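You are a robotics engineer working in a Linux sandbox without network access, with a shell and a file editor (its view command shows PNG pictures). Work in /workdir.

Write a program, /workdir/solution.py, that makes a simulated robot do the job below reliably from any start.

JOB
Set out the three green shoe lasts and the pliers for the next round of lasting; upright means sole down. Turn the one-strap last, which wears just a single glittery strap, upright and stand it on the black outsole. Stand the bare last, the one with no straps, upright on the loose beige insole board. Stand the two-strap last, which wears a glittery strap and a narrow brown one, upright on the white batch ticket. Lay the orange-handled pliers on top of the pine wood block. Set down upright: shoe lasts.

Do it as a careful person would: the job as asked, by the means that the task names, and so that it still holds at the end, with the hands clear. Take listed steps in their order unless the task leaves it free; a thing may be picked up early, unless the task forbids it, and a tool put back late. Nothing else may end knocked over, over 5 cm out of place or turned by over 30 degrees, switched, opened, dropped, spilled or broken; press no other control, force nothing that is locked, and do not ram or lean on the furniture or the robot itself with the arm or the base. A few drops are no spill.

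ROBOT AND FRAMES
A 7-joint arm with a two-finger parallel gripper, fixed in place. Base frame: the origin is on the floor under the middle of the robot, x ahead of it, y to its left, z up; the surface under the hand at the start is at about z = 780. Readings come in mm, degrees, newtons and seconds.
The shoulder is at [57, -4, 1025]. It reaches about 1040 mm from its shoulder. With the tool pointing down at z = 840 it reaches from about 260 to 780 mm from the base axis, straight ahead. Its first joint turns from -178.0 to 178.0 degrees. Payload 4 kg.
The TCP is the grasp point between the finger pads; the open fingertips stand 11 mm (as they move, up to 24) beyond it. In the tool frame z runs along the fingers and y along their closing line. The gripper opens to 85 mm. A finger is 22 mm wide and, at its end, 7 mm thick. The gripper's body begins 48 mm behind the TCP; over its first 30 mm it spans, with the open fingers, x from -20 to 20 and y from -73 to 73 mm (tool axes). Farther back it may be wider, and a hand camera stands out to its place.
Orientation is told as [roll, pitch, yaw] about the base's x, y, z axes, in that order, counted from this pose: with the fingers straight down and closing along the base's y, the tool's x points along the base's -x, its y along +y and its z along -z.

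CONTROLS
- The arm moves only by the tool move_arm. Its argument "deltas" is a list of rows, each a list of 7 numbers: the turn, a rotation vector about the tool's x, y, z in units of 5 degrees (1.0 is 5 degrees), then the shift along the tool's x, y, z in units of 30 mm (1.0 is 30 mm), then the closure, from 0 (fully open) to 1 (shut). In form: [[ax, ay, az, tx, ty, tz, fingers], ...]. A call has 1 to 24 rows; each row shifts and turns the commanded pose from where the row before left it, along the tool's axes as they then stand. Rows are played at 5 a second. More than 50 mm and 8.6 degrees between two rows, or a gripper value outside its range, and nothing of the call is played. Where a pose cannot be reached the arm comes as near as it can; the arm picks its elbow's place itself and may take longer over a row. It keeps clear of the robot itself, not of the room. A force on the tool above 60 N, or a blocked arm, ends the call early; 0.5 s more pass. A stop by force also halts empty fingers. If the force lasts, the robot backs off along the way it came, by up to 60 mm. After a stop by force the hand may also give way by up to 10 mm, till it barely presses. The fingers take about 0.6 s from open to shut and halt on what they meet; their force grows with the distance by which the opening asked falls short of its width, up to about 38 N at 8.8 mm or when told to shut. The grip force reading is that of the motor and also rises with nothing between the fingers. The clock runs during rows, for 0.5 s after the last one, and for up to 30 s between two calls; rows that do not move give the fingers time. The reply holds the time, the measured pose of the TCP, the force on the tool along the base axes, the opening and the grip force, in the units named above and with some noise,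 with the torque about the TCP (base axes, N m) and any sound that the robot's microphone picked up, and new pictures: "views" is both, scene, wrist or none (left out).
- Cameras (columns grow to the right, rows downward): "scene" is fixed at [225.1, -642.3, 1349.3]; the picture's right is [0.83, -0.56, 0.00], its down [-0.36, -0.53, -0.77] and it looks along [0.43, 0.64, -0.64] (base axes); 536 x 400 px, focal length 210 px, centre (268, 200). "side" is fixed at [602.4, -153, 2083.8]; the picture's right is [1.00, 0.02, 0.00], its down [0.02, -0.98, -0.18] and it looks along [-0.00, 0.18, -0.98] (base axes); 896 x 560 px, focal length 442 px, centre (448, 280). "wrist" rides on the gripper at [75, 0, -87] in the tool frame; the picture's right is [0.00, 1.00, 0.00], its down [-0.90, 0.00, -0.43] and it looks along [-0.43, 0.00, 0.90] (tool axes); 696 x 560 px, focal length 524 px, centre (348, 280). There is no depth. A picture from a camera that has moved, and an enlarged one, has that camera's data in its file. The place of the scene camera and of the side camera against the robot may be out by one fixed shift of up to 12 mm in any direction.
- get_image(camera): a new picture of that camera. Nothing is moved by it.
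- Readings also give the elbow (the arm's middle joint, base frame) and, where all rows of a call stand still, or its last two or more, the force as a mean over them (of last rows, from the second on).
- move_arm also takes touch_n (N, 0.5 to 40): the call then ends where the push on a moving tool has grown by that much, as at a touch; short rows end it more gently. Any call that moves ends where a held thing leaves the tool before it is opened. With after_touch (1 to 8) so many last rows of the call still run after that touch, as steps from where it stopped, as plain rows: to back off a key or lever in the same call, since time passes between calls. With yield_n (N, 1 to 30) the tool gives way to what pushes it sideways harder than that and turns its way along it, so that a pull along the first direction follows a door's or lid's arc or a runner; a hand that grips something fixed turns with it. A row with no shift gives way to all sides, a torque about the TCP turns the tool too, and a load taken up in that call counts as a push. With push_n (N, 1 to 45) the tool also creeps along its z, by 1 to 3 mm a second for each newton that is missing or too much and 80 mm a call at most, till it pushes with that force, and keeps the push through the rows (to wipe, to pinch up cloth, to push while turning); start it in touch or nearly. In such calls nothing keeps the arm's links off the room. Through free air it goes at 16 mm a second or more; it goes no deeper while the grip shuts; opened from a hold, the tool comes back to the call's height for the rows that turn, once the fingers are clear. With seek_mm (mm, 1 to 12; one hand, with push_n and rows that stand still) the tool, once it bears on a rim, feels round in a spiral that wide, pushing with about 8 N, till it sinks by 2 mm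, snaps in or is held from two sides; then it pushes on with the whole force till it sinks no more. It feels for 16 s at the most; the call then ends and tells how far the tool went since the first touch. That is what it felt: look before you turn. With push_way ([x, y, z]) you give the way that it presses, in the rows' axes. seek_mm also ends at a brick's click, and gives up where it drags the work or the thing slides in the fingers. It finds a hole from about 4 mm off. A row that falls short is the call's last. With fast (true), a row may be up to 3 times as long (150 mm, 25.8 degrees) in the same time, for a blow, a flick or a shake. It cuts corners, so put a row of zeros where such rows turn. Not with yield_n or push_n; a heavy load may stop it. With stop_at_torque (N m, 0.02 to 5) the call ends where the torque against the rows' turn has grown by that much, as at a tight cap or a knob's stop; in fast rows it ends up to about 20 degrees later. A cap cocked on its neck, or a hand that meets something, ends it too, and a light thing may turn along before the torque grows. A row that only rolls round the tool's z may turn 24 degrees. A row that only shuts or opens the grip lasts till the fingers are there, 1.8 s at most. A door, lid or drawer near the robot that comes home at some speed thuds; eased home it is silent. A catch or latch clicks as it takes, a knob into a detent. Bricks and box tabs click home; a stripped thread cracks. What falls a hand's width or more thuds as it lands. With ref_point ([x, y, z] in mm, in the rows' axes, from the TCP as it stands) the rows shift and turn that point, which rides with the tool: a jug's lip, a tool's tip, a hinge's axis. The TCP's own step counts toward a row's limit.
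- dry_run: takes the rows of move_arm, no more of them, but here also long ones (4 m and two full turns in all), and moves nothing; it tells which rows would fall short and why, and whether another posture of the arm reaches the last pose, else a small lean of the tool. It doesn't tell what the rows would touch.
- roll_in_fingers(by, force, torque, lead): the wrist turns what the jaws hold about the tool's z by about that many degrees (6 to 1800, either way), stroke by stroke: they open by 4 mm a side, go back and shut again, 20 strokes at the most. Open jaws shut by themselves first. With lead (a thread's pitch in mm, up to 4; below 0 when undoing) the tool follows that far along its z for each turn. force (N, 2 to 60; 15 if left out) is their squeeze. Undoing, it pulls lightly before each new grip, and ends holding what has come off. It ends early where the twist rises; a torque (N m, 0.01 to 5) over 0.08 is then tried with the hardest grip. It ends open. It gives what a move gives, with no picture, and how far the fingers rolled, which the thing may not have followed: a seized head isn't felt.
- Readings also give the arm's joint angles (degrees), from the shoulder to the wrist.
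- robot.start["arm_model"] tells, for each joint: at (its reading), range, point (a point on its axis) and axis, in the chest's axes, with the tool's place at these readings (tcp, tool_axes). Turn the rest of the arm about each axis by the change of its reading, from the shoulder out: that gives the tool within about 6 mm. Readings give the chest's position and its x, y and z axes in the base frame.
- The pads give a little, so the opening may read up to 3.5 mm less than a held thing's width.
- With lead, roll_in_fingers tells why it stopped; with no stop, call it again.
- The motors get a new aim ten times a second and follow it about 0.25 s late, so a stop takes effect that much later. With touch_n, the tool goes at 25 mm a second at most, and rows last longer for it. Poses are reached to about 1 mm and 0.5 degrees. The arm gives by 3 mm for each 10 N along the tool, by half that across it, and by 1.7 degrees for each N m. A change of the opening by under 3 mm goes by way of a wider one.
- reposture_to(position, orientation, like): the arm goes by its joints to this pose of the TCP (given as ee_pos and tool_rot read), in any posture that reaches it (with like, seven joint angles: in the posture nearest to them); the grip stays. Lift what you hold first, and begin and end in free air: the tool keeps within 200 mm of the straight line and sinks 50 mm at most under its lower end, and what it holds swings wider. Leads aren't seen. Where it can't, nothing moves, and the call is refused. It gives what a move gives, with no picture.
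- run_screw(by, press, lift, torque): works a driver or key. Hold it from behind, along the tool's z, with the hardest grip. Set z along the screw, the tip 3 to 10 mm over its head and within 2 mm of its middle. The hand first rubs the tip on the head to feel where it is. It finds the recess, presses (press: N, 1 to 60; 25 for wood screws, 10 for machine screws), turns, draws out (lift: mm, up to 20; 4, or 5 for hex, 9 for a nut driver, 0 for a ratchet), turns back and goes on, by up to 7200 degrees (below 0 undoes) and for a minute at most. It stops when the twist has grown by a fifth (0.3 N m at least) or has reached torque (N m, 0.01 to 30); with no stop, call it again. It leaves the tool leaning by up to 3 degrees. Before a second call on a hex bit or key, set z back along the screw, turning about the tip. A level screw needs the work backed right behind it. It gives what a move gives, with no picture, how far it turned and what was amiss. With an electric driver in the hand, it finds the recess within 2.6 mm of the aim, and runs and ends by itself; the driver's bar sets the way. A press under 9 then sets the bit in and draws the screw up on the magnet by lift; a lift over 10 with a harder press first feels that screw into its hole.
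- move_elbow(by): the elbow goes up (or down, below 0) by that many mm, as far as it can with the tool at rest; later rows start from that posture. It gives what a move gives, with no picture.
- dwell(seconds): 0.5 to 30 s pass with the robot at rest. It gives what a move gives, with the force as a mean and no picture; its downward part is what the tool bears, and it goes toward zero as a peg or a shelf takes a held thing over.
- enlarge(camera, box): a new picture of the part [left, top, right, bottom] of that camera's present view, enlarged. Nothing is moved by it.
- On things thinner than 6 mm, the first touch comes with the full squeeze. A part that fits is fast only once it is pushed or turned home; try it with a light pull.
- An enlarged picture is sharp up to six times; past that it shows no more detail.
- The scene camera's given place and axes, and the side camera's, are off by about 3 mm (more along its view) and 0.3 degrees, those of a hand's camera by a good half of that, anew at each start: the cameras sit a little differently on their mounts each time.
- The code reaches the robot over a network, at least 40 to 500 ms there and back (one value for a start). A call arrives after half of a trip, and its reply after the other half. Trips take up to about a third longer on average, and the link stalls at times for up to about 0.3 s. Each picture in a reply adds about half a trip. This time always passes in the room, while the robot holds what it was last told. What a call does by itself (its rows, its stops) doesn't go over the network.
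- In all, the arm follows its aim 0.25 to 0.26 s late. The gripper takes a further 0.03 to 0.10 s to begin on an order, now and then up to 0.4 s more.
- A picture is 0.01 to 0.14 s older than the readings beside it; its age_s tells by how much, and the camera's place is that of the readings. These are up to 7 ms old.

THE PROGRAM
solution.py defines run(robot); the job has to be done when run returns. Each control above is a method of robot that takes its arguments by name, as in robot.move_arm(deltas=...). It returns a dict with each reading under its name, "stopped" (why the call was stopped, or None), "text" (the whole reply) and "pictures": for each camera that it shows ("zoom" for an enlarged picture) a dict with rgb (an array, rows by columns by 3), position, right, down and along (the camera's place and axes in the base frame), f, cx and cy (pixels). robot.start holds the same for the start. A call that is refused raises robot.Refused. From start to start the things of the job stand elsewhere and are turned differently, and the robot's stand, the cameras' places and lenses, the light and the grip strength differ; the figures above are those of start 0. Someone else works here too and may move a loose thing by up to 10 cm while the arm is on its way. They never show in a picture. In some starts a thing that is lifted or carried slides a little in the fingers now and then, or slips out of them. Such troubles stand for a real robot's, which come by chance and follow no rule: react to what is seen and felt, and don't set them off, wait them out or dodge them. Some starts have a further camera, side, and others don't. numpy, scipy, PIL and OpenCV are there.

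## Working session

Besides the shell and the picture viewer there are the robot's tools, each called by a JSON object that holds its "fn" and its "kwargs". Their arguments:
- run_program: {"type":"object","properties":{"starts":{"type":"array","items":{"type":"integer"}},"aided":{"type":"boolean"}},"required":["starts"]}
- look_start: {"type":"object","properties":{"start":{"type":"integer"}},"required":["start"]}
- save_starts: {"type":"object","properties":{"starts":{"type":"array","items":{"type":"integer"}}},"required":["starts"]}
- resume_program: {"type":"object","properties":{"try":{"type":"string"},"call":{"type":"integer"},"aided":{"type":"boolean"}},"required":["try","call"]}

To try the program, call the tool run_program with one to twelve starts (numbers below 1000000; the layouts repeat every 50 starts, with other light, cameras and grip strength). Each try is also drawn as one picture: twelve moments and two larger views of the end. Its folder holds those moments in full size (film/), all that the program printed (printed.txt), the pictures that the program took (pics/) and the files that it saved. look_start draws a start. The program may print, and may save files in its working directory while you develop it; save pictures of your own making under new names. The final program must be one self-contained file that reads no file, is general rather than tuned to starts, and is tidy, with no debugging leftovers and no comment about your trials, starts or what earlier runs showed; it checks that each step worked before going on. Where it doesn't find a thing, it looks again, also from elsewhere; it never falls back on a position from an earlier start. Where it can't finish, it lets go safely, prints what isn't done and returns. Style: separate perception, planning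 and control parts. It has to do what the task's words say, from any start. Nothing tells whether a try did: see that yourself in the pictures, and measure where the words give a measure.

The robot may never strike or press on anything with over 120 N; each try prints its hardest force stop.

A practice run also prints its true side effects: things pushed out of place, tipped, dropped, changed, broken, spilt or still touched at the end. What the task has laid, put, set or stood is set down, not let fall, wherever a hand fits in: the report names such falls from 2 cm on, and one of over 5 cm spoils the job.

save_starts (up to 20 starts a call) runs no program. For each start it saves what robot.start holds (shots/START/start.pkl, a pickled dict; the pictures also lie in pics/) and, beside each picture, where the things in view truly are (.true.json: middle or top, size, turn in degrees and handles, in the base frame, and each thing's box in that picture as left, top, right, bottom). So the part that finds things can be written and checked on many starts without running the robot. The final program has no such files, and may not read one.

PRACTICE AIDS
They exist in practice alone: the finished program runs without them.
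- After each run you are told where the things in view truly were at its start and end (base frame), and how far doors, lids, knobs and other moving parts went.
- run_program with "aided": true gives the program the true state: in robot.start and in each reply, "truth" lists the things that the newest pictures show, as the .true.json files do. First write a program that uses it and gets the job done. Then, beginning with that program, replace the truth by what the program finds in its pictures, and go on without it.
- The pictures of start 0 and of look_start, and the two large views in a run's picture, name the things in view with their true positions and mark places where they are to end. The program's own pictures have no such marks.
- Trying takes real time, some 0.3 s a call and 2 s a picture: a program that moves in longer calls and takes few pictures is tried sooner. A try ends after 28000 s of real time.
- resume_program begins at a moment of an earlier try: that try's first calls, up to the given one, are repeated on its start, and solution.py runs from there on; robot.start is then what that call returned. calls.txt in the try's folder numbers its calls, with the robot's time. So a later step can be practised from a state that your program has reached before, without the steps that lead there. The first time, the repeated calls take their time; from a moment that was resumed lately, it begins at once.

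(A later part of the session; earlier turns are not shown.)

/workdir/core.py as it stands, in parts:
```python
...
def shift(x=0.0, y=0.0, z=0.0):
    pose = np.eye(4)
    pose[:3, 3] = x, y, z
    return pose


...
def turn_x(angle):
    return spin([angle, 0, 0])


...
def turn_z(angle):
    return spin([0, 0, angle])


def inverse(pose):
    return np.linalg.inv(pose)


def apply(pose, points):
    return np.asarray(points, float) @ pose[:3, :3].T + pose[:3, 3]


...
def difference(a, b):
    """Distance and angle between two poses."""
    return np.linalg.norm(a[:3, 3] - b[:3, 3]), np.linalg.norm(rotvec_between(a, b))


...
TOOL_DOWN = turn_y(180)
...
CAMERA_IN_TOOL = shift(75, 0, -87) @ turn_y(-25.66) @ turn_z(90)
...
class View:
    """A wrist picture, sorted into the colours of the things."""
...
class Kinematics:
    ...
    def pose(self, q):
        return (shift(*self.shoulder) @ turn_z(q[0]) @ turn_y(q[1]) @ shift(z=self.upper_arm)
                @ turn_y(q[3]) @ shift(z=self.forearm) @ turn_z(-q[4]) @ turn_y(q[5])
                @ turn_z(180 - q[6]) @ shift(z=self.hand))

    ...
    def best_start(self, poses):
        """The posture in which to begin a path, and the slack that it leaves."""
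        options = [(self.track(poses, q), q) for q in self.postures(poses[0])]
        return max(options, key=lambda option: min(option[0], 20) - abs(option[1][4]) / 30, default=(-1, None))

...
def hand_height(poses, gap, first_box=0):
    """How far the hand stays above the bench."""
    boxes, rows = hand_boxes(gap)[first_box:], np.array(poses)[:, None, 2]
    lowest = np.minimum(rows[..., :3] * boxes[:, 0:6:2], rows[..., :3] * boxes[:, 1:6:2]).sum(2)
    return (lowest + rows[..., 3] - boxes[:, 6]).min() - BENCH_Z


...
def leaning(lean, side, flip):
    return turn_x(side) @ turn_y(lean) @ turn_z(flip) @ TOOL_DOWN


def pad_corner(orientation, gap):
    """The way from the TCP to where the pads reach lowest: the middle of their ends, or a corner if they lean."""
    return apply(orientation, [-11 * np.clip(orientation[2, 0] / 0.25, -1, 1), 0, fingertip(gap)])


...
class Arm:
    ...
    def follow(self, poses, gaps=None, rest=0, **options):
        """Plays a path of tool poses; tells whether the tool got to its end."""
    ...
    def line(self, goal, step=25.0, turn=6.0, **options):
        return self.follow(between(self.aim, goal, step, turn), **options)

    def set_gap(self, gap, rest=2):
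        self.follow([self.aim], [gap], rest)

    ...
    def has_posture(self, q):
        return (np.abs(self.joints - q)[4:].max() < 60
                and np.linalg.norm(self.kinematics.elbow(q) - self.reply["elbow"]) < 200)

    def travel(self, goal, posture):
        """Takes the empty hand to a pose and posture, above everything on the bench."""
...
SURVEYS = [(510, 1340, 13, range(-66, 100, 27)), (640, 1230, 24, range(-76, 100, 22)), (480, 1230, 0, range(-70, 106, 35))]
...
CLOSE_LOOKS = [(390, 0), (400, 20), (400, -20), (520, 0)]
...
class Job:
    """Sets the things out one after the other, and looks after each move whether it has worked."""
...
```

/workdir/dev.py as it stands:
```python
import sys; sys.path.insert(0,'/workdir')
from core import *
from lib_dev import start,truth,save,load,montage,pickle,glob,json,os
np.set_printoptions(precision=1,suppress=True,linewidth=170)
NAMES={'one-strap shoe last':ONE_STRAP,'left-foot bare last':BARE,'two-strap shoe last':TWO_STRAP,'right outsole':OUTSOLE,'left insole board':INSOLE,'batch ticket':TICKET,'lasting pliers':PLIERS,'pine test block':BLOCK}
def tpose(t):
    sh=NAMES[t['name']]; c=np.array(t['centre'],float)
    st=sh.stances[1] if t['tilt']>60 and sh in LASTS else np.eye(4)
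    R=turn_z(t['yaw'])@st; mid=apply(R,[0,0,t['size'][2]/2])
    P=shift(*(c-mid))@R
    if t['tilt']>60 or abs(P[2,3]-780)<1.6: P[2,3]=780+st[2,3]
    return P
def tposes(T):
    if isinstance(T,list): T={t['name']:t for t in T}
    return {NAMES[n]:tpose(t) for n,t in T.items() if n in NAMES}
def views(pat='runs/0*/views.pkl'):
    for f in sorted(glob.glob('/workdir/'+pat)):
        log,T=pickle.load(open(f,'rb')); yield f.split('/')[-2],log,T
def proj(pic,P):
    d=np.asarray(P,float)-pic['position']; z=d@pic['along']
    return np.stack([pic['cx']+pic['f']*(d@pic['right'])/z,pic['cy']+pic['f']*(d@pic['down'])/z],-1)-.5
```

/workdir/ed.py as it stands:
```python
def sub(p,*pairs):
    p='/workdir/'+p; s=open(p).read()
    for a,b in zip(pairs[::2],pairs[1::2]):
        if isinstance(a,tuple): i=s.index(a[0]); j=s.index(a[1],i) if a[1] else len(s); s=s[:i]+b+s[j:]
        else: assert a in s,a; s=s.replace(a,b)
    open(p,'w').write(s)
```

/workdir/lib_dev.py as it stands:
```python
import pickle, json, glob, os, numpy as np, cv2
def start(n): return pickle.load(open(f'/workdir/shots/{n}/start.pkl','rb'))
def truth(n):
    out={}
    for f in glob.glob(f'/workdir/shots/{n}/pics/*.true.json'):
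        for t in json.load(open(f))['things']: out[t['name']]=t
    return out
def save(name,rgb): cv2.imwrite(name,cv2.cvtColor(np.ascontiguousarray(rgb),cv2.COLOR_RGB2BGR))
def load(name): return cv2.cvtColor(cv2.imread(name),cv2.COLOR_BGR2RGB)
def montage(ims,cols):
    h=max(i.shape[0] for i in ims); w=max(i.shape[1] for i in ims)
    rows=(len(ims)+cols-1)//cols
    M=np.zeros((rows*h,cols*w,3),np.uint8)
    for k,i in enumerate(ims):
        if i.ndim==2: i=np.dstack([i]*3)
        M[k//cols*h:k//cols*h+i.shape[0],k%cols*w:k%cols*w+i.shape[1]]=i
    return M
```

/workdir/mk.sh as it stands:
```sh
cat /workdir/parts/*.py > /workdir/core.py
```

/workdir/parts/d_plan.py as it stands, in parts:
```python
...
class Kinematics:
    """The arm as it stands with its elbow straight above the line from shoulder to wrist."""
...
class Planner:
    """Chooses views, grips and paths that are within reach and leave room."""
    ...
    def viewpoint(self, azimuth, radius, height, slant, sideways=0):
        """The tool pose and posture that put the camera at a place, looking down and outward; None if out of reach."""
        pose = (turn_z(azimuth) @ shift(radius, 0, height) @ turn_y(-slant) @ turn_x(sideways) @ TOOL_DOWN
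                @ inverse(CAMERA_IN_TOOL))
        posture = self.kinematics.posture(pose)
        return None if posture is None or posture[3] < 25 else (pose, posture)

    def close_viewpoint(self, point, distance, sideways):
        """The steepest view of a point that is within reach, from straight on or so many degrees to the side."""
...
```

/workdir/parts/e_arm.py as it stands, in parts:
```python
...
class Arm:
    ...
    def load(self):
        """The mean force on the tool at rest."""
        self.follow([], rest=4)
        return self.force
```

```bash
cd /workdir && cat > tmp/e1.py <<'E'
from ed import sub
sub('parts/d_plan.py', """@ turn_x(sideways) @ TOOL_DOWN
                @ inverse(CAMERA_IN_TOOL))""", """@ turn_x(sideways) @ TOOL_DOWN
                @ turn_z(180) @ inverse(CAMERA_IN_TOOL))""")
E
./py tmp/e1.py; cat > tmp/v.py <<'E'
from dev import *
for s in (0,9):
    st=start(s); P=Planner(Kinematics(st))
    for radius,height,slant,az in SURVEYS:
        for a in (az[0],az[len(az)//2],az[-1]):
            v=P.viewpoint(a,radius,height,slant)
            print(radius,a,None if v is None else (v[1].round(),v[0][:3,3].round()))
    for r in (400,600,800,1030):
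        for look in CLOSE_LOOKS:
            v=P.close_viewpoint(np.array([r,0,820.]),*look)
            print(r,look,None if v is None else (v[1].round(),v[0][:3,3].round()))
    break
E
./py tmp/v.py
```

```text
510 -66 (array([-92.,  29.,   0.,  40., -30., 109., 109.]), array([ 190., -501., 1232.]))
510 15 (array([ -5.,  19.,   0.,  56., -29., 101., 106.]), array([ 524.,  110., 1232.]))
510 96 (array([ 84.,  27.,   0.,  43., -28., 101.,  98.]), array([ -26.,  535., 1232.]))
640 -76 (array([-98.,  44.,   0.,  37., -33.,  88., 115.]), array([ 137., -672., 1129.]))
640 12 (array([ -4.,  32.,   0.,  58., -32.,  77., 116.]), array([ 676.,  113., 1129.]))
640 78 (array([ 67.,  37.,   0.,  48., -30.,  78., 108.]), array([ 172.,  664., 1129.]))
480 -70 (array([-96.,  28.,   0.,  62., -23., 101., 113.]), array([ 136., -461., 1119.]))
480 35 (array([ 18.,  19.,   0.,  76., -25.,  93., 107.]), array([ 410.,  251., 1119.]))
480 105 (array([ 93.,  27.,   0.,  63., -25.,  95., 101.]), array([ -95.,  471., 1119.]))
400 (390, 0) (array([-25.,  11.,   0.,  90., -21.,  94., 115.]), array([ 390.,  -30., 1100.]))
400 (400, 20) (array([-51.,  21.,   0.,  92., -36.,  97., 125.]), array([ 394., -124., 1082.]))
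400 (400, -20) (array([  8.,  11.,   0.,  84.,  -5.,  91., 101.]), array([ 414.,   72., 1102.]))
400 (520, 0) (array([-29.,   4.,   0.,  75., -24., 113., 112.]), array([ 355.,  -30., 1227.]))
600 (390, 0) (array([-16.,  39.,   0.,  46., -24., 106., 101.]), array([ 590.,  -30., 1100.]))
600 (400, 20) (array([-35.,  45.,   0.,  50., -42., 105., 106.]), array([ 592., -125., 1082.]))
600 (400, -20) (array([  5.,  41.,   0.,  38.,  -5., 108.,  97.]), array([ 607.,   71., 1102.]))
600 (520, 0) (array([-21.,  23.,   0.,  51., -27., 109., 103.]), array([ 519.,  -30., 1222.]))
800 (390, 0) (array([-15.,  51.,   0.,  27., -28.,  99., 102.]), array([ 718.,  -30., 1087.]))
800 (400, 20) (array([-32.,  51.,   0.,  43., -47.,  92., 117.]), array([ 702., -133., 1063.]))
800 (400, -20) (array([ 3., 39.,  0., 46., -8., 81., 99.]), array([ 708.,   77., 1082.]))
800 (520, 0) (array([-18.,  36.,   0.,  34., -30., 102., 103.]), array([ 651.,  -30., 1202.]))
1030 (390, 0) (array([-15.,  52.,   0.,  43., -38.,  63., 124.]), array([ 843.,  -30., 1028.]))
1030 (400, 20) (array([-29.,  64.,   0.,  35., -59.,  74., 140.]), array([ 838., -140.,  998.]))
1030 (400, -20) (array([  2.,  48.,   0.,  47., -13.,  52., 105.]), array([ 853.,   81., 1031.]))
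1030 (520, 0) (array([-16.,  47.,   0.,  29., -33.,  83., 110.]), array([ 787.,  -30., 1150.]))
```

{"fn": "run_program", "kwargs": {"starts": [14,24,0,8], "aided": true}}

```text
start 14: the program ran to its end; ended at 407 s after 156 calls; force stops 0; side effects: none; picture: runs/016_start14/film.png
truly, at the start (base frame, mm): one-strap shoe last middle [696.0, 424.0, 812.0], turned -116.0 degrees; right outsole middle [382.0, 195.0, 782.0], turned 118.0 degrees; left-foot bare last middle [-8.0, 703.0, 830.0], turned 142.0 degrees; left insole board middle [187.0, 423.0, 804.0], turned -89.0 degrees; two-strap shoe last middle [424.0, 544.0, 832.0], turned -17.0 degrees; batch ticket middle [549.0, 208.0, 781.0], turned -45.0 degrees; lasting pliers middle [556.0, -61.0, 787.0], turned -60.0 degrees; pine test block middle [759.0, 164.0, 797.0], turned 100.0 degrees; pliers handle middle [566.0, -51.0, 786.0], turned to 1.5 degrees (shut 0.0, open 32.0)
truly, at the end (base frame, mm): one-strap shoe last middle [382.0, 191.0, 836.0], turned 118.0 degrees; right outsole middle [382.0, 195.0, 782.0], turned 118.0 degrees; left-foot bare last middle [189.0, 424.0, 834.0], turned -89.0 degrees; left insole board middle [187.0, 422.0, 804.0], turned -89.0 degrees; two-strap shoe last middle [564.0, 196.0, 834.0], turned -45.0 degrees; batch ticket middle [549.0, 208.0, 781.0], turned -45.0 degrees; lasting pliers middle [754.0, 173.0, 822.0], turned 118.0 degrees; pine test block middle [759.0, 164.0, 797.0], turned 100.0 degrees; pliers handle middle [744.0, 164.0, 821.0], turned to 0.0 degrees (shut 0.0, open 32.0); air stapler middle [823.0, -176.0, 801.0], turned 144.0 degrees; stapler trigger middle [844.0, -156.0, 800.0], turned to -0.0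 degrees (shut 0.0, open 24.0); safety foot middle [912.0, -117.0, 796.0], slid to -0.0 (shut 0.0, open 5.0); air coupler middle [758.0, -273.0, 800.0], turned 144.0 degrees; magazine cover middle [864.0, -234.0, 799.0], slid to 0.0 (shut 0.0, open 105.0)
truly, parts that move: pliers handle turns from 0 (shut) to 32 (open) degrees: 1.5 at the start, -0 to 1.5 on the way, 0 at the end; power switch turns from 0 (shut) to 90 (open) degrees: 90 at the start, 90 to 90 on the way, 90 at the end; direction switch turns from 0 (shut) to 90 (open) degrees: 0 at the start, 0 to 0 on the way, 0 at the end; stapler trigger turns from 0 (shut) to 24 (open) degrees: -0 at the start, -0 to -0 on the way, -0 at the end; magazine cover slides from 0 (shut) to 105 (open) mm: 0 at the start, 0 to 0 on the way, 0 at the end; safety foot slides from 0 (shut) to 5 (open) mm: -0 at the start, -0 to -0 on the way, -0 at the end; stand pin turns from 0 (shut) to 360 (open) degrees: 0 at the start, 0 to 0 on the way, 0 at the end; stand wing screw turns from 0 (shut) to 180 (open) degrees: 0 at the start, 0 to 0 on the way, 0 at the end
Done: the three lasts and the pliers are set out.

start 24: the program ran to its end; ended at 1477 s after 655 calls; force stops 0; side effects: none; picture: runs/016_start24/film.png
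truly, at the start (base frame, mm): one-strap shoe last middle [731.0, 389.0, 812.0], turned -116.0 degrees; right outsole middle [409.0, 81.0, 782.0], turned -45.0 degrees; left-foot bare last middle [426.0, 523.0, 830.0], turned -37.0 degrees; left insole board middle [62.0, 565.0, 804.0], turned -159.0 degrees; two-strap shoe last middle [330.0, 312.0, 832.0], turned -49.0 degrees; batch ticket middle [548.0, 137.0, 781.0], turned 21.0 degrees; lasting pliers middle [705.0, -6.0, 787.0], turned 148.0 degrees; pine test block middle [863.0, 117.0, 797.0], turned -48.0 degrees
truly, at the end (base frame, mm): one-strap shoe last middle [731.0, 389.0, 812.0], turned -116.0 degrees; right outsole middle [409.0, 81.0, 782.0], turned -45.0 degrees; left-foot bare last middle [426.0, 523.0, 830.0], turned -37.0 degrees; left insole board middle [62.0, 565.0, 804.0], turned -159.0 degrees; two-strap shoe last middle [330.0, 312.0, 832.0], turned -49.0 degrees; batch ticket middle [548.0, 137.0, 781.0], turned 21.0 degrees; lasting pliers middle [705.0, -6.0, 787.0], turned 148.0 degrees; pine test block middle [863.0, 117.0, 797.0], turned -48.0 degrees; pliers handle middle [701.0, -20.0, 786.0], turned to 1.5 degrees (shut 0.0, open 32.0); air stapler middle [858.0, -211.0, 801.0], turned 144.0 degrees; stapler trigger middle [879.0, -191.0, 800.0], turned to -0.0 degrees (shut 0.0, open 24.0); safety foot middle [948.0, -152.0, 796.0], slid to -0.0 (shut 0.0, open 5.0); air coupler middle [793.0, -308.0, 800.0], turned 144.0 degrees; magazine cover middle [900.0, -270.0, 799.0], slid to 0.0 (shut 0.0, open 105.0)
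truly, parts that move: pliers handle turns from 0 (shut) to 32 (open) degrees: 1.5 at the start, 1.5 to 1.5 on the way, 1.5 at the end; stapler trigger turns from 0 (shut) to 24 (open) degrees: -0 at the start, -0 to -0 on the way, -0 at the end; safety foot slides from 0 (shut) to 5 (open) mm: -0 at the start, -0 to -0 on the way, -0 at the end; magazine cover slides from 0 (shut) to 105 (open) mm: 0 at the start, 0 to 0 on the way, 0 at the end; staple carton flap turns from 0 (shut) to 88 (open) degrees: 86 at the start, 86 to 86 on the way, 86 at the end
Not done: the one-strap last on the outsole, as the one-strap last cannot be found.
Not done: the bare last on the insole board, as the bare last cannot be found.
Not done: the two-strap last on the batch ticket, as the two-strap last cannot be found.
Not done: the pliers on the pine block, as it would not stay there.

start 0: the program ran to its end; ended at 1241 s after 474 calls; force stops 0; side effects: none; picture: runs/016_start0/film.png
truly, at the start (base frame, mm): one-strap shoe last middle [842.0, -93.0, 812.0], turned -161.0 degrees; right outsole middle [405.0, 1.0, 782.0], turned 78.0 degrees; left-foot bare last middle [786.0, 372.0, 830.0], turned 70.0 degrees; left insole board middle [421.0, 666.0, 804.0], turned 111.0 degrees; two-strap shoe last middle [743.0, 76.0, 832.0], turned -3.0 degrees; batch ticket middle [560.0, -137.0, 781.0], turned -125.0 degrees; lasting pliers middle [437.0, -422.0, 787.0], turned -6.0 degrees; pine test block middle [756.0, -453.0, 797.0], turned 13.0 degrees
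truly, at the end (base frame, mm): one-strap shoe last middle [403.0, -2.0, 836.0], turned 79.0 degrees; right outsole middle [405.0, 1.0, 782.0], turned 78.0 degrees; left-foot bare last middle [421.0, 666.0, 834.0], turned 110.0 degrees; left insole board middle [420.0, 666.0, 804.0], turned 111.0 degrees; two-strap shoe last middle [545.0, -155.0, 834.0], turned -126.0 degrees; batch ticket middle [560.0, -138.0, 781.0], turned -125.0 degrees; lasting pliers middle [771.0, -452.0, 822.0], turned 15.0 degrees; pine test block middle [756.0, -453.0, 797.0], turned 13.0 degrees; pliers handle middle [764.0, -440.0, 821.0], turned to 0.0 degrees (shut 0.0, open 32.0); air stapler middle [507.0, -606.0, 801.0], turned 99.0 degrees; stapler trigger middle [536.0, -607.0, 800.0], turned to -0.0 degrees (shut 0.0, open 24.0); safety foot middle [612.0, -628.0, 796.0], slid to -0.0 (shut 0.0, open 5.0); magazine cover middle [495.0, -677.0, 799.0], slid to 0.0 (shut 0.0, open 105.0); air coupler middle [392.0, -629.0, 800.0], turned 99.0 degrees; staple carton middle [505.0, -719.0, 791.0], turned -147.0 degrees
truly, parts that move: pliers handle turns from 0 (shut) to 32 (open) degrees: 1.5 at the start, -0 to 4.7 on the way, 0 at the end; stapler trigger turns from 0 (shut) to 24 (open) degrees: -0 at the start, -0 to -0 on the way, -0 at the end; magazine cover slides from 0 (shut) to 105 (open) mm: 0 at the start, 0 to 0 on the way, 0 at the end; safety foot slides from 0 (shut) to 5 (open) mm: -0 at the start, -0 to -0 on the way, -0 at the end; power switch turns from 0 (shut) to 90 (open) degrees: 90 at the start, 90 to 90 on the way, 90 at the end; stand pin turns from 0 (shut) to 360 (open) degrees: 0 at the start, 0 to 0 on the way, 0 at the end
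Done: the three lasts and the pliers are set out.

start 8: the program ran to its end; ended at 649 s after 284 calls; force stops 0; side effects: none; picture: runs/016_start8/film.png
truly, at the start (base frame, mm): one-strap shoe last middle [766.0, 424.0, 812.0], turned -116.0 degrees; right outsole middle [444.0, 117.0, 782.0], turned -45.0 degrees; left-foot bare last middle [319.0, 751.0, 830.0], turned 126.0 degrees; left insole board middle [138.0, 558.0, 804.0], turned -10.0 degrees; two-strap shoe last middle [579.0, 573.0, 832.0], turned 41.0 degrees; batch ticket middle [549.0, 224.0, 781.0], turned -38.0 degrees; lasting pliers middle [729.0, 69.0, 787.0], turned -45.0 degrees; pine test block middle [1020.0, 162.0, 797.0], turned 5.0 degrees
truly, at the end (base frame, mm): one-strap shoe last middle [446.0, 117.0, 836.0], turned -45.0 degrees; right outsole middle [444.0, 117.0, 782.0], turned -45.0 degrees; left-foot bare last middle [137.0, 556.0, 834.0], turned -10.0 degrees; left insole board middle [138.0, 558.0, 804.0], turned -10.0 degrees; two-strap shoe last middle [565.0, 210.0, 834.0], turned -38.0 degrees; batch ticket middle [551.0, 224.0, 781.0], turned -38.0 degrees; lasting pliers middle [816.0, 8.0, 787.0], turned -12.0 degrees; pine test block middle [1020.0, 162.0, 797.0], turned 5.0 degrees; pliers handle middle [816.0, 21.0, 786.0], turned to 0.0 degrees (shut 0.0, open 32.0); air stapler middle [894.0, -176.0, 801.0], turned 144.0 degrees; magazine cover middle [935.0, -234.0, 799.0], slid to 0.0 (shut 0.0, open 105.0); medium heel band middle [1037.0, 420.0, 804.0]; air coupler middle [828.0, -273.0, 800.0], turned 144.0 degrees
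truly, parts that move: pliers handle turns from 0 (shut) to 32 (open) degrees: 1.5 at the start, -0 to 1.5 on the way, 0 at the end; magazine cover slides from 0 (shut) to 105 (open) mm: 0 at the start, 0 to 0 on the way, 0 at the end; stapler trigger turns from 0 (shut) to 24 (open) degrees: -0 at the start, -0 to -0 on the way, -0 at the end; safety foot slides from 0 (shut) to 5 (open) mm: -0 at the start, -0 to -0 on the way, -0 at the end; staple carton flap turns from 0 (shut) to 88 (open) degrees: 86 at the start, 86 to 86 on the way, 86 at the end
Not done: the pliers on the pine block, as no grip reaches both places.
```

```bash
cd /workdir && for s in 14 8; do echo == $s; cut -c1-170 runs/016_start$s/log.txt | head -60; done; echo == 24; cut -c1-250 runs/016_start24/log.txt | head -24
```

```text
== 14
 17  30 survey sta  (44s)
 21  69 approach one-strap last l38 s-70 H True
 24  77 set_gap 34 F38 
 28  90 stand_up  
 35 107 approach one-strap last l20 s0 H True
 38 114 set_gap 67 F38 
 41 124   touch [391.9, 173.2, 836.6] [-0.4, -0.3, -5.1] 67.1 [([382.0, 191.0, 836.0], 0)]
 48 140 set_out one-strap last moves 2 ====== 
 55 160 approach bare last l12 s7 H True
 58 168 set_gap 64 F37 
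 61 177   touch [192.0, 445.5, 841.7] [0.5, -0.3, -5.9] 63.9 [([188.0, 420.0, 835.0], 1)]
 67 187 set_out bare last moves 1 ====== 
 74 203 approach two-strap last l20 s0 T True
 77 211 set_gap 66 F37 
 80 220   touch [551.0, 208.8, 834.3] [1.2, -0.7, -4.9] 66.5 [([564.0, 195.0, 834.0], 1)]
 85 230 set_out two-strap last moves 1 ====== 
 92 253 approach pliers l-10 s0 T True
 95 261 set_gap 53 F37 
 96 262   stop: stopped in row 3: the held thing left the tool; the commanded pose is now the measured one [558.5, -60.9, 818.0] [0.1, 0.0, 6.6] 0.0
103 278 best_fit pliers 0.00 seen 1.00 [739 206 815] y48 t0 d47 
105 282 best_fit pliers 0.00 seen 1.00 [776 199 815] y61 t0 d40 
107 288 best_fit pliers 0.18 seen 1.00 [740 168 815] y93 t0 d19 
109 294 best_fit pliers 0.23 seen 1.00 [747 100 815] y92 t0 d63 
124 323 survey sta  
132 352 approach pliers l10 s0 T True
135 360 set_gap 47 F37 
139 373   touch [759.5, 154.4, 841.8] [0.1, 0.0, -2.6] 38.8 [([754.0, 173.0, 822.0], 0)]
144 382 set_out pliers moves 2 ====== (31s)
146 387 set_out one-strap last moves 0 ====== 
149 393 set_out bare last moves 0 ====== 
151 397 set_out two-strap last moves 0 ====== 
153 400 best_fit pliers 0.39 seen 1.00 [755 168 815] y116 t0 d1 
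155 404 set_out pliers moves 0 ====== 
156 406 PRINT Done: the three lasts and the pliers are set out.
156 406 END one [-4  2  4] y0 t0; bar [-2  2  4] y0 t0; two [19  2  2] y0 t0; pli [10  3 35] y18 t0;
== 8
 21  71 survey sta ; pin err [-796.   457.1    0. ] 165 (34s)
 25  91 approach one-strap last l46 s-62 H True
 28  98 set_gap 36 F19 
 32 110 stand_up  
 40 131 approach one-strap last l20 s0 T True
 43 138 set_gap 66 F20 
 46 147   touch [429.2, 133.3, 838.4] [-0.4, 0.3, -5.0] 66.0 [([446.0, 117.0, 836.0], 0)]
 51 157 best_fit outsole 0.46 seen 0.08 [478 58 780] y-60 t0 d68 
 51 157 set_out one-strap last moves 2 ====== 
 57 169 approach bare last l-15 s7 T True
 60 176 set_gap 60 F20 
 64 187   touch [124.1, 562.3, 858.5] [0.4, 0.5, -4.7] 55.1 [([139.0, 558.0, 839.0], 7)]
 70 199 set_out bare last moves 1 ====== 
 76 214 approach two-strap last l-15 s0 T True
 79 221 set_gap 60 F20 
 82 229   touch [552.3, 219.0, 846.0] [-0.1, -0.7, -5.5] 59.7 [([564.0, 210.0, 834.0], 1)]
 88 240 set_out two-strap last moves 1 ====== (5s)
 94 252 best_fit pine block 0.00 seen 0.00 [170 547 780] y168 t0 d16 
 96 255 best_fit pine block 0.00 seen 0.00 [193 540 780] y166 t0 d9 
 98 258 best_fit pine block 0.00 seen 0.00 [177 544 780] y168 t0 d10 
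115 286 survey sta  
117 288 locate pine block [1026 162 780] y5 t0 err [ 6.5 -0.3  0. ] 0 
119 293 approach pliers l0 s0 H True
122 301 set_gap 52 F20 
124 304   stop: stopped in row 6: the held thing left the tool; the commanded pose is now the measured one [728.8, 74.0, 915.2] [-1.0, -0.1, -0.4] 0.1
129 312 best_fit pliers 0.88 seen 0.85 [789 20 780] y-24 t0 d75 
137 332 approach pliers l-50 s0 T True
140 340 set_gap 47 F19 
141 341   stop: stopped in row 3: the held thing left the tool; the commanded pose is now the measured one [778.1, 28.8, 815.7] [0.7, -1.1, 0.3] 13.8
150 361 best_fit pliers 0.00 seen 0.00 [1257 -22 815] y0 t0 d295 
152 365 best_fit pliers 0.17 seen 1.00 [964 125 815] y20 t0 d69 
156 372 best_fit pliers 0.18 seen 1.00 [1037 210 780] y175 t0 d61 
158 375 best_fit pliers 0.65 seen 0.15 [841 5 780] y152 t0 d242 
173 404 survey sta  
184 427 approach pliers l-60 s0 T True
187 434 set_gap 47 F19 
188 435   stop: stopped in row 3: the held thing left the tool; the commanded pose is now the measured one [782.2, 25.5, 815.9] [0.3, 1.2, 0.5] 0.0
194 449 best_fit pliers 0.00 seen 0.00 [1235 87 815] y-1 t0 d219 
196 453 best_fit pliers 0.12 seen 1.00 [1036 134 815] y29 t0 d26 
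200 460 best_fit pliers 0.19 seen 1.00 [1021 211 780] y-180 t0 d62 
202 465 best_fit pliers 0.59 seen 0.24 [850 0 780] y157 t0 d241 
217 491 survey sta  
227 513 approach pliers l-60 s0 T True
230 521 set_gap 46 F19 
231 522   stop: stopped in row 3: the held thing left the tool; the commanded pose is now the measured one [788.0, 20.8, 812.8] [-0.3, 0.8, 0.1] 0.0
237 537 best_fit pliers 0.00 seen 0.00 [1264 62 780] y2 t0 d258 
239 540 best_fit pliers 0.14 seen 1.00 [1022 131 815] y24 t0 d28 
243 546 best_fit pliers 0.20 seen 1.00 [1074 216 780] y178 t0 d81 
245 552 best_fit pliers 0.69 seen 0.47 [861 -2 780] y164 t0 d234 
245 552 locate pliers [861 -2 780] y164 t0 err [53.2  2.3  0. ] 180 (10s)
249 565 best_fit outsole 0.19 seen 0.39 [485 38 780] y100 t0 d88 
249 565 set_out one-strap last moves 0 ====== 
251 573 set_out bare last moves 0 ====== 
253 578 set_out two-strap last moves 0 ====== 
255 583 best_fit pliers 0.85 seen 1.00 [810 9 780] y-17 t0 d53 
257 587 locate pine block [1026 162 780] y5 t0 err [ 7. -0.  0.] 0 
262 596 approach pliers l-60 s0 T True
265 604 set_gap 47 F19 
266 605   stop: stopped in row 3: the held thing left the tool; the commanded pose is now the measured one [793.4, 17.4, 816.5] [0.4, 0.2, -0.3] 0.1
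272 620 best_fit pliers 0.00 seen 0.00 [1229 53 815] y48 t0 d226 
== 24
 72 213 survey  (89s)
142 363 survey  (24s)
212 515 survey  (25s)
280 670 survey  (29s)
350 826 survey  (30s)
420 976 survey  (25s)
490 1128 survey  (26s)
500 1152 approach pliers l40 s0 H True
505 1162 reach_in False 
517 1187 approach pliers l40 s0 H True
522 1197 reach_in False 
532 1218 approach pliers l40 s0 H True
537 1228 reach_in False 
550 1256 approach pliers l40 s0 H True
555 1267 reach_in False 
567 1293 approach pliers l40 s0 H True
572 1303 reach_in False 
584 1329 approach pliers l40 s0 H True
589 1339 reach_in False 
601 1363 approach pliers l40 s0 H True
606 1374 reach_in False 
616 1394 approach pliers l40 s0 H True
621 1405 reach_in False 
631 1426 approach pliers l40 s0 H True
```

```bash
cd /workdir && cut -c1-150 runs/016_start0/log.txt | head -90; cat tmp/w.py tmp/o.py
```

```text
 21  81 survey sta  (38s)
 25  88 approach one-strap last l38 s-70 H True
 28  96 set_gap 35 F37 
 33 111 stand_up  
 40 127 approach one-strap last l20 s0 H True
 43 134 set_gap 67 F38 
 46 144   touch [399.5, -22.0, 836.9] [-0.2, -0.1, -6.8] 67.2 [([403.0, -2.0, 836.0], 0)]
 53 160 set_out one-strap last moves 2 ====== 
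 59 174 approach bare last l-35 s0 T True
 62 181 set_gap 51 F37 
 65 192   touch [431.1, 642.7, 860.5] [1.6, 0.0, -3.1] 51.3 [([422.0, 665.0, 834.0], 0)]
 70 201 set_out bare last moves 1 ====== 
 76 215 approach two-strap last l-15 s0 T True
 79 223 set_gap 59 F37 
 82 232   touch [554.1, -142.1, 846.4] [0.3, 0.2, -5.9] 59.2 [([545.0, -155.0, 834.0], 0)]
 89 248 set_out two-strap last moves 1 ====== 
 97 270 approach pliers l-40 s0 H True
100 278 set_gap 41 F37 
101 280   stop: stopped in row 3: the held thing left the tool; the commanded pose is now the measured one [425.9, -417.4, 816.8] [0.5, -0.3, -0.1] 0.
108 300 best_fit pliers 0.03 seen 1.00 [764 -428 815] y-12 t0 d27 
110 304 best_fit pliers 0.00 seen 0.00 [558 -482 780] y157 t0 d204 
112 308 best_fit pliers 0.00 seen 1.00 [762 -459 815] y16 t0 d5 
114 312 best_fit pliers 0.03 seen 1.00 [764 -429 815] y-15 t0 d27 
129 339 survey sta  
138 367 approach pliers l-40 s0 H True
141 375 set_gap 36 F36 
142 377   stop: stopped in row 3: the held thing left the tool; the commanded pose is now the measured one [437.1, -417.8, 818.4] [0.6, 1.0, 0.4] 0.0
149 397 best_fit pliers 0.03 seen 1.00 [763 -429 815] y-11 t0 d25 
151 400 best_fit pliers 0.00 seen 1.00 [768 -448 815] y8 t0 d12 
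153 405 best_fit pliers 0.82 seen 0.10 [510 -420 780] y-175 t0 d251 
155 410 best_fit pliers 0.00 seen 0.00 [961 -568 815] y-41 t0 d234 
169 435 survey sta  
178 464 approach pliers l-40 s0 H True
181 471 set_gap 36 F37 
182 473   stop: stopped in row 3: the held thing left the tool; the commanded pose is now the measured one [447.4, -420.7, 819.9] [-0.6, -0.9, -0.2] 0
189 492 best_fit pliers 0.03 seen 1.00 [767 -429 815] y-10 t0 d28 
191 496 best_fit pliers 0.60 seen 0.07 [528 -421 780] y-138 t0 d233 
193 502 best_fit pliers 0.85 seen 0.14 [519 -424 780] y-175 t0 d242 
195 508 best_fit pliers 0.03 seen 1.00 [768 -427 815] y-17 t0 d30 
212 545 survey sta  
220 564 approach pliers l-40 s0 H True
223 572 set_gap 40 F35 
224 574   stop: stopped in row 3: the held thing left the tool; the commanded pose is now the measured one [454.9, -423.8, 818.9] [0.3, -1.1, 0.9] 0.0
231 593 best_fit pliers 0.01 seen 1.00 [788 -430 815] y-12 t0 d37 
233 597 best_fit pliers 0.56 seen 0.09 [527 -388 780] y177 t0 d244 
235 603 best_fit pliers 0.85 seen 0.19 [529 -424 780] y-174 t0 d235 
237 609 best_fit pliers 0.00 seen 1.00 [814 -450 815] y-31 t0 d54 
254 647 survey sta  
262 667 approach pliers l-40 s0 H True
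265 674 set_gap 36 F37 
266 676   stop: stopped in row 3: the held thing left the tool; the commanded pose is now the measured one [464.9, -424.5, 817.6] [0.3, -0.6, -0.3] 0.
273 695 best_fit pliers 0.02 seen 1.00 [771 -429 815] y-15 t0 d29 
275 699 best_fit pliers 0.85 seen 0.21 [540 -424 780] y-175 t0 d221 
277 706 best_fit pliers 0.88 seen 0.23 [539 -425 780] y-176 t0 d222 
279 712 best_fit pliers 0.00 seen 1.00 [809 -417 815] y-18 t0 d64 
296 750 survey sta  
304 769 approach pliers l-40 s0 H True
307 777 set_gap 37 F37 
308 779   stop: stopped in row 3: the held thing left the tool; the commanded pose is now the measured one [472.7, -425.9, 818.8] [0.3, -0.2, -0.1] 0.
315 799 best_fit pliers 0.00 seen 0.00 [838 -652 780] y-3 t0 d216 
317 803 best_fit pliers 0.77 seen 0.28 [553 -418 780] y-167 t0 d211 
319 809 best_fit pliers 0.85 seen 0.32 [549 -420 780] y-176 t0 d215 
321 815 best_fit pliers 0.55 seen 0.26 [547 -425 780] y160 t0 d217 
338 855 survey sta  
346 875 approach pliers l-40 s0 H True
349 882 set_gap 36 F37 
350 884   stop: stopped in row 3: the held thing left the tool; the commanded pose is now the measured one [485.1, -419.5, 818.0] [0.9, 0.3, 0.4] 0.0
357 903 best_fit pliers 0.00 seen 0.00 [835 -650 780] y-6 t0 d213 
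359 907 best_fit pliers 0.82 seen 0.37 [560 -423 780] y-175 t0 d202 
361 913 best_fit pliers 0.88 seen 0.41 [558 -423 780] y-175 t0 d203 
361 913 locate pliers [558 -423 780] y-175 t0 err [51.9  2.8  0. ] 172 (8s)
371 954   reposture
373 956 approach pliers l60 s0 H True
376 964 set_gap 56 F37 
384 981 best_fit pliers 0.77 seen 1.00 [506 -426 780] y-5 t0 d52 
390 999 approach pliers l-40 s0 H True
393 1007 set_gap 39 F33 
394 1009   stop: stopped in row 3: the held thing left the tool; the commanded pose is now the measured one [497.0, -423.3, 817.4] [0.4, 0.1, -1.1] 0.
401 1027 best_fit pliers 0.03 seen 1.00 [775 -428 815] y-12 t0 d30 
403 1031 best_fit pliers 0.80 seen 0.50 [515 -430 780] y-4 t0 d245 
409 1051 approach pliers l-40 s0 H False
413 1064 best_fit outsole 0.04 seen 0.37 [369 -98 780] y62 t0 d103 
413 1064 set_out one-strap last moves 0 ====== 
415 1070 set_out bare last moves 0 ====== 
418 1077 set_out two-strap last moves 0 ====== 
426 1099 approach pliers l-40 s0 H True
429 1107 set_gap 37 F36 
431 1110   stop: stopped in row 7: the held thing left the tool; the commanded pose is now the measured one [535.1, -431.1, 913.7] [1.1, 0.8, -1.0] 0.
438 1129 best_fit pliers 0.66 seen 1.00 [531 -448 780] y4 t0 d38 
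438 1129 locate pliers [531 -448 780] y4 t0 err [-4.1  0.4  0. ] 4 
# usage: run-prefix colour n n n ... : picture + colour map with the true outlines
from dev import *
d=glob.glob('runs/'+sys.argv[1])[0]; V=pickle.load(open(d+'/pictures.pkl','rb')); ims=[]
g=View(V[0][1]['wrist'],85).gains
for a in sys.argv[2:]:
    n,col=(a.split(':')+[None])[:2]; n,pics,T,gap=min(V,key=lambda v:abs(v[0]-int(n))); v=View(pics['wrist'],gap,g)
    im=np.uint8(np.clip(255*(v.rgb/255)**.8,0,255)); cv2.putText(im,str(n),(5,30),0,1,(255,255,0),2); ims.append(im)
    if col: ims.append(np.uint8(255*v.colour(col)*v.clear+60*~v.clear))
save('tmp/m.png',montage([cv2.resize(i,(300,241),interpolation=cv2.INTER_AREA) for i in ims],min(6,len(ims))))
# usage: run n:thing ... overlay of the model at its true pose
from dev import *
ims=[]; d=None
for a in sys.argv[1:]:
    if 'start' in a: V=pickle.load(open(glob.glob('runs/'+a)[0]+'/pictures.pkl','rb')); g=View(V[0][1]['wrist'],85).gains; continue
    n,k=a.split(':'); n,pics,T,gap=min(V,key=lambda v:abs(v[0]-int(n))); v=View(pics['wrist'],gap,g)
    sh=[s for s in NAMES.values() if s.name.startswith(k)][0]; P=tposes(T)[sh]
    im=np.uint8(np.clip(255*(v.rgb/255)**.7,0,255)); m=v.camera.draw(sh,P)
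    cv2.drawContours(im,cv2.findContours(np.uint8(m==2),cv2.RETR_LIST,1)[0],-1,(255,0,255),1); ims.append(im)
    f=v.refine(sh,P,{}); print(n,k,'%.2f %.2f'%(f.agreement,f.seen),apply(inverse(P)@f.pose,sh.middle)-sh.middle,'%.1f'%heading(inverse(P)@f.pose))
save('tmp/m.png',montage([cv2.resize(i,(450,362),interpolation=cv2.INTER_AREA) for i in ims],min(4,len(ims))))
```

```bash
cd /workdir && cat > tmp/g.py <<'E'
from dev import *
for d in sorted(glob.glob('runs/01[46]_*')):
    V=pickle.load(open(d+'/pictures.pkl','rb'))
    print(d,[ (View(v[1]['wrist'],v[3]).gains*100).round().astype(int).tolist() for v in V[:9]])
E
./py tmp/g.py; ./py tmp/w.py 016_start24 2:olive 6:olive 10:olive 14:olive 16:olive 495:orange
```

```text
runs/014_start14 [[98, 97, 105], [97, 98, 105], [98, 99, 103], [99, 99, 102], [98, 99, 103], [98, 99, 104], [97, 98, 106], [100, 96, 103], [99, 98, 103]]
runs/014_start24 [[104, 99, 97], [104, 99, 97], [104, 99, 97], [111, 95, 96], [111, 96, 94], [108, 96, 97], [113, 93, 97], [104, 97, 99], [105, 98, 97]]
runs/016_start0 [[103, 100, 98], [104, 99, 97], [102, 100, 98], [102, 100, 97], [104, 100, 96], [103, 101, 96], [104, 100, 97], [103, 100, 97], [102, 100, 98]]
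runs/016_start14 [[98, 98, 103], [99, 99, 102], [100, 98, 103], [100, 95, 105], [97, 99, 104], [97, 99, 105], [98, 97, 105], [97, 98, 105], [98, 99, 103]]
runs/016_start24 [[113, 97, 92], [105, 98, 98], [106, 96, 99], [105, 97, 98], [105, 99, 97], [106, 98, 97], [105, 98, 97], [104, 96, 100], [103, 97, 100]]
runs/016_start8 [[95, 98, 108], [94, 99, 108], [95, 98, 107], [96, 98, 106], [96, 98, 106], [96, 97, 108], [96, 97, 108], [94, 98, 109], [95, 98, 107]]
```

View /workdir/tmp/m.png

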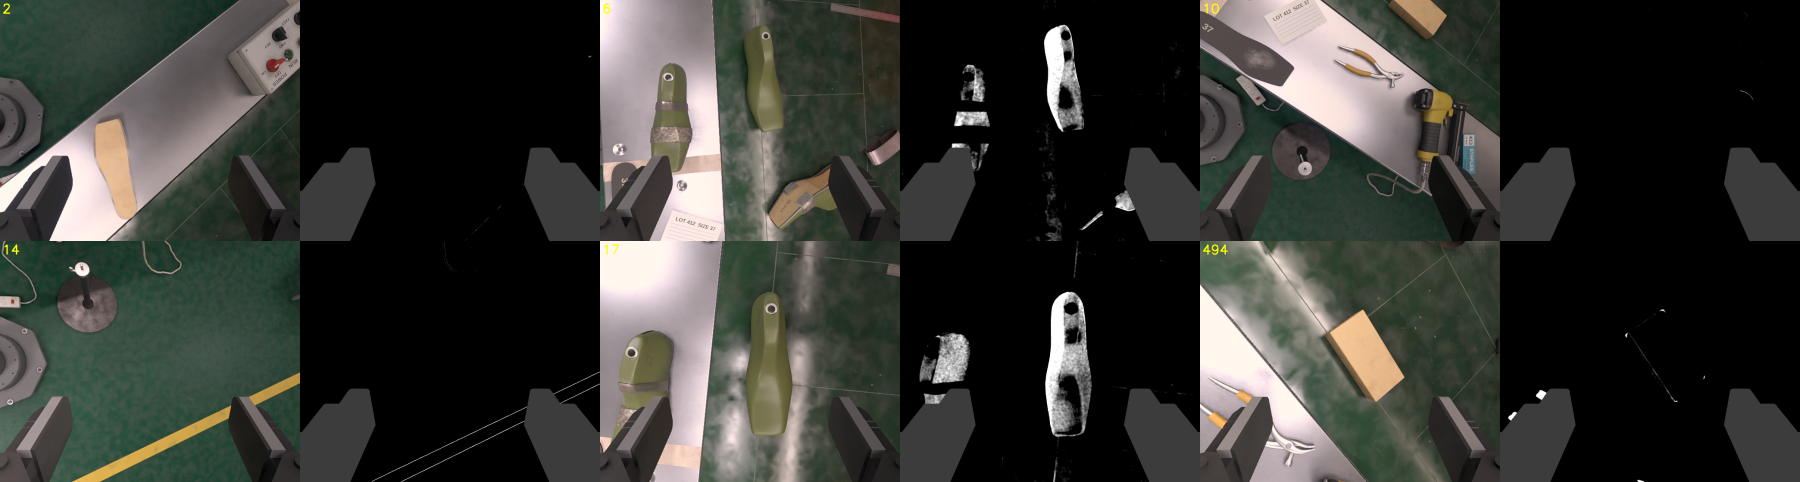

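```bash
cd /workdir && cat > exp_pliers.py <<'E'
import core
from dev import *
def run(robot):
    job=core.Job(robot); arm=job.arm; K=arm.kinematics; out=open('log.txt','w')
    def log(*a): print(*a,file=out,flush=True)
    def tr():
        o=robot.get_image(camera='scene'); t=[t for t in o['truth'] if t['name']=='lasting pliers']
        return t[0] if t else None
    t=tr(); P=tpose(t)
    home=P.copy()
    for x,lean,z in TRIALS:
        P=tpose(tr() or t); P[2,3]=780
        w=np.interp(x,[-50,-20,-8,12,33,60],[17,33,42,54,59,56]); yc=np.interp(x,[-50,-8,33],[4,3,1.5])
        best=None
        for flip in (0,180):
            turn=leaning(lean,0,flip); g=shift(*([x,yc,z]-pad_corner(turn,w)))@turn; tool=P@g
            hover=tool@shift(z=-40); hover=shift(z=40)@hover
            s,q=K.best_start([hover,tool])
            if s>4 and hand_height([tool],w+16,2)>3 and (best is None or s>best[0]): best=s,q,tool,hover
        if best is None: log(x,lean,z,'unreachable'); continue
        s,q,tool,hover=best
        arm.closure=1-(w+18)/85
        if difference(arm.aim,hover)[1]>50 or not arm.has_posture(q): arm.travel(hover,q)
        else: arm.line(hover)
        arm.follow([],rest=4); f0,t0=arm.force,arm.torque
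        arm.line(tool,12,rest=2); fz=arm.force[2]-f0[2]
        arm.set_gap(0,rest=3); g1=arm.gap; fz2=arm.force[2]-f0[2]; dz=arm.pose[2,3]-tool[2,3]
        ok=arm.line(shift(z=25)@tool,5,rest=4)
        g2=arm.gap; F=arm.force-f0; T=arm.torque-t0
        com=np.cross(F,T)/max(F@F,.1)*1000; com=apply(inverse(shift(z=25)@P),arm.pose[:3,3]+com)
        if ok:
            ok=arm.follow([shift(20,0,40)@tool,shift(-20,0,40)@tool,shift(20,0,40)@tool,shift(0,0,25)@tool],rest=2)
        t=tr() or t
        log(x,lean,z,'ok' if ok else 'LOST','gap %.0f %.0f %.0f'%(g1,g2,arm.gap),'fz %.1f %.1f dz %.1f'%(fz,fz2,dz),'W %.1f'%F[2],'com',com[:2],'tilt',t['tilt'],'moved',apply(inverse(P),t['centre']))
        back=shift(*(home[:3,3]-P[:3,3]))@tool
        if ok: arm.line(shift(z=25)@back); arm.line(back,5,touch_n=5)
        arm.set_gap(w+18); arm.line(shift(z=60)@arm.aim)
TRIALS=[(x,l,z) for l in (0,-40,40) for x in (-5,12,30,-48) for z in (1.5,-1)]
E
cat > solution.py <<'E'
import sys; sys.path.insert(0,'/workdir')
from exp_pliers import run
E
sh mk.sh; ./py - <<'E'
from dev import *
for s in range(30):
    try: T={t['name']:t for t in truth(s)} 
    except Exception as e: print(s,e); continue
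    a,b=T.get('lasting pliers'),T.get('pine test block')
    if a and b: print(s,'pl r%d az%d yaw%d'%(np.hypot(*a['centre'][:2]),np.degrees(np.arctan2(a['centre'][1],a['centre'][0])),a['yaw']),'bl r%d'%np.hypot(*b['centre'][:2]),end=' | ')
E
```

```text
0 string indices must be integers, not 'str'
1 string indices must be integers, not 'str'
2 string indices must be integers, not 'str'
3 string indices must be integers, not 'str'
4 string indices must be integers, not 'str'
5 string indices must be integers, not 'str'
6 string indices must be integers, not 'str'
7 string indices must be integers, not 'str'
8 string indices must be integers, not 'str'
9 string indices must be integers, not 'str'
10 string indices must be integers, not 'str'
11 string indices must be integers, not 'str'
12 string indices must be integers, not 'str'
13 string indices must be integers, not 'str'
14 string indices must be integers, not 'str'
15 string indices must be integers, not 'str'
16 string indices must be integers, not 'str'
17 string indices must be integers, not 'str'
18 string indices must be integers, not 'str'
19 string indices must be integers, not 'str'
20 string indices must be integers, not 'str'
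21 string indices must be integers, not 'str'
22 string indices must be integers, not 'str'
23 string indices must be integers, not 'str'
24 string indices must be integers, not 'str'
25 string indices must be integers, not 'str'
26 string indices must be integers, not 'str'
27 string indices must be integers, not 'str'
28 string indices must be integers, not 'str'
29 string indices must be integers, not 'str'
```

```bash
cd /workdir && ./py - <<'E'
from dev import *
for s in range(30):
    T=truth(s)
    a,b=T.get('lasting pliers'),T.get('pine test block')
    if a and b: print(s,'pl r%d az%d yaw%d'%(np.hypot(*a['centre'][:2]),np.degrees(np.arctan2(a['centre'][1],a['centre'][0])),a['yaw']),'bl r%d'%np.hypot(*b['centre'][:2]),end=' | ')
E
```

```text
0 pl r607 az-43 yaw-6 bl r881 | 1 pl r543 az0 yaw-157 bl r704 | 2 pl r698 az-2 yaw-102 bl r917 | 3 pl r628 az-11 yaw135 bl r678 | 4 pl r561 az-15 yaw112 bl r904 | 5 pl r653 az-47 yaw-137 bl r763 | 6 pl r675 az-58 yaw22 bl r838 | 7 pl r653 az-5 yaw-63 bl r846 | 8 pl r732 az5 yaw-45 bl r1032 | 9 pl r729 az0 yaw128 bl r842 | 10 pl r688 az-7 yaw71 bl r969 | 11 pl r629 az-9 yaw129 bl r903 | 12 pl r593 az-6 yaw116 bl r769 | 13 pl r520 az-75 yaw48 bl r839 | 14 pl r559 az-6 yaw-60 bl r776 | 15 pl r447 az-29 yaw-92 bl r879 | 16 pl r446 az-14 yaw-123 bl r897 | 17 pl r583 az-5 yaw-91 bl r920 | 18 pl r491 az-64 yaw172 bl r892 | 19 pl r645 az-7 yaw38 bl r903 | 20 pl r548 az7 yaw-107 bl r869 | 21 pl r608 az1 yaw46 bl r879 | 22 pl r636 az6 yaw-33 bl r860 | 23 pl r494 az-26 yaw-42 bl r866 | 24 pl r705 az0 yaw148 bl r870 | 25 pl r670 az4 yaw-64 bl r775 | 26 pl r688 az-9 yaw-43 bl r899 | 27 pl r692 az-2 yaw24 bl r812 | 28 pl r532 az7 yaw-135 bl r880 | 29 pl r509 az2 yaw19 bl r752 | 
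```

{"fn": "run_program", "kwargs": {"starts": [1,8], "aided": true}}

```text
start 1: the program ran to its end; ended at 443 s after 256 calls; force stops 0; side effects: none; picture: runs/017_start1/film.png
truly, at the start (base frame, mm): one-strap shoe last middle [696.0, 424.0, 812.0], turned -116.0 degrees; right outsole middle [471.0, 145.0, 782.0], turned -137.0 degrees; left-foot bare last middle [347.0, 717.0, 830.0], turned 0.0 degrees; left insole board middle [69.0, 538.0, 804.0], turned -137.0 degrees; two-strap shoe last middle [573.0, 537.0, 832.0], turned 45.0 degrees; batch ticket middle [392.0, 294.0, 781.0], turned -120.0 degrees; lasting pliers middle [543.0, 4.0, 787.0], turned -157.0 degrees; pine test block middle [704.0, -30.0, 797.0], turned -143.0 degrees
truly, at the end (base frame, mm): one-strap shoe last middle [696.0, 424.0, 812.0], turned -116.0 degrees; right outsole middle [471.0, 145.0, 782.0], turned -137.0 degrees; left-foot bare last middle [347.0, 717.0, 830.0], turned 0.0 degrees; left insole board middle [69.0, 538.0, 804.0], turned -137.0 degrees; two-strap shoe last middle [573.0, 537.0, 832.0], turned 45.0 degrees; batch ticket middle [392.0, 294.0, 781.0], turned -120.0 degrees; lasting pliers middle [548.0, 1.0, 787.0], turned -126.0 degrees; pine test block middle [704.0, -30.0, 797.0], turned -143.0 degrees; pliers handle middle [560.0, -4.0, 786.0], turned to 0.0 degrees (shut 0.0, open 32.0); air stapler middle [823.0, -176.0, 801.0], turned 144.0 degrees; stapler trigger middle [844.0, -156.0, 800.0], turned to -0.0 degrees (shut 0.0, open 24.0); air coupler middle [758.0, -273.0, 800.0], turned 144.0 degrees; safety foot middle [912.0, -117.0, 796.0], slid to -0.0 (shut 0.0, open 5.0); magazine cover middle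 [864.0, -234.0, 799.0], slid to 0.0 (shut 0.0, open 105.0)
truly, parts that move: pliers handle turns from 0 (shut) to 32 (open) degrees: 1.5 at the start, -0 to 1.5 on the way, 0 at the end; stapler trigger turns from 0 (shut) to 24 (open) degrees: -0 at the start, -0 to -0 on the way, -0 at the end; safety foot slides from 0 (shut) to 5 (open) mm: -0 at the start, -0 to -0 on the way, -0 at the end; magazine cover slides from 0 (shut) to 105 (open) mm: 0 at the start, 0 to 0 on the way, 0 at the end; stand pin turns from 0 (shut) to 360 (open) degrees: 0 at the start, 0 to 0 on the way, 0 at the end; stand wing screw turns from 0 (shut) to 180 (open) degrees: 0 at the start, 0 to 0 on the way, 0 at the end

start 8: the program ran to its end; ended at 317 s after 215 calls; force stops 0; side effects: none; picture: runs/017_start8/film.png
truly, at the start (base frame, mm): one-strap shoe last middle [766.0, 424.0, 812.0], turned -116.0 degrees; right outsole middle [444.0, 117.0, 782.0], turned -45.0 degrees; left-foot bare last middle [319.0, 751.0, 830.0], turned 126.0 degrees; left insole board middle [138.0, 558.0, 804.0], turned -10.0 degrees; two-strap shoe last middle [579.0, 573.0, 832.0], turned 41.0 degrees; batch ticket middle [549.0, 224.0, 781.0], turned -38.0 degrees; lasting pliers middle [729.0, 69.0, 787.0], turned -45.0 degrees; pine test block middle [1020.0, 162.0, 797.0], turned 5.0 degrees
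truly, at the end (base frame, mm): one-strap shoe last middle [766.0, 424.0, 812.0], turned -116.0 degrees; right outsole middle [444.0, 117.0, 782.0], turned -45.0 degrees; left-foot bare last middle [319.0, 751.0, 830.0], turned 126.0 degrees; left insole board middle [138.0, 558.0, 804.0], turned -10.0 degrees; two-strap shoe last middle [579.0, 573.0, 832.0], turned 41.0 degrees; batch ticket middle [549.0, 224.0, 781.0], turned -38.0 degrees; lasting pliers middle [742.0, 68.0, 787.0], turned -38.0 degrees; pine test block middle [1020.0, 162.0, 797.0], turned 5.0 degrees; pliers handle middle [747.0, 80.0, 786.0], turned to 0.1 degrees (shut 0.0, open 32.0); air stapler middle [894.0, -176.0, 801.0], turned 144.0 degrees; air coupler middle [828.0, -273.0, 800.0], turned 144.0 degrees; magazine cover middle [935.0, -234.0, 799.0], slid to 0.0 (shut 0.0, open 105.0)
truly, parts that move: pliers handle turns from 0 (shut) to 32 (open) degrees: 1.5 at the start, -0 to 6.4 on the way, 0.1 at the end; stapler trigger turns from 0 (shut) to 24 (open) degrees: -0 at the start, -0 to -0 on the way, -0 at the end; magazine cover slides from 0 (shut) to 105 (open) mm: 0 at the start, 0 to 0 on the way, 0 at the end; staple carton flap turns from 0 (shut) to 88 (open) degrees: 86 at the start, 86 to 86 on the way, 86 at the end
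```

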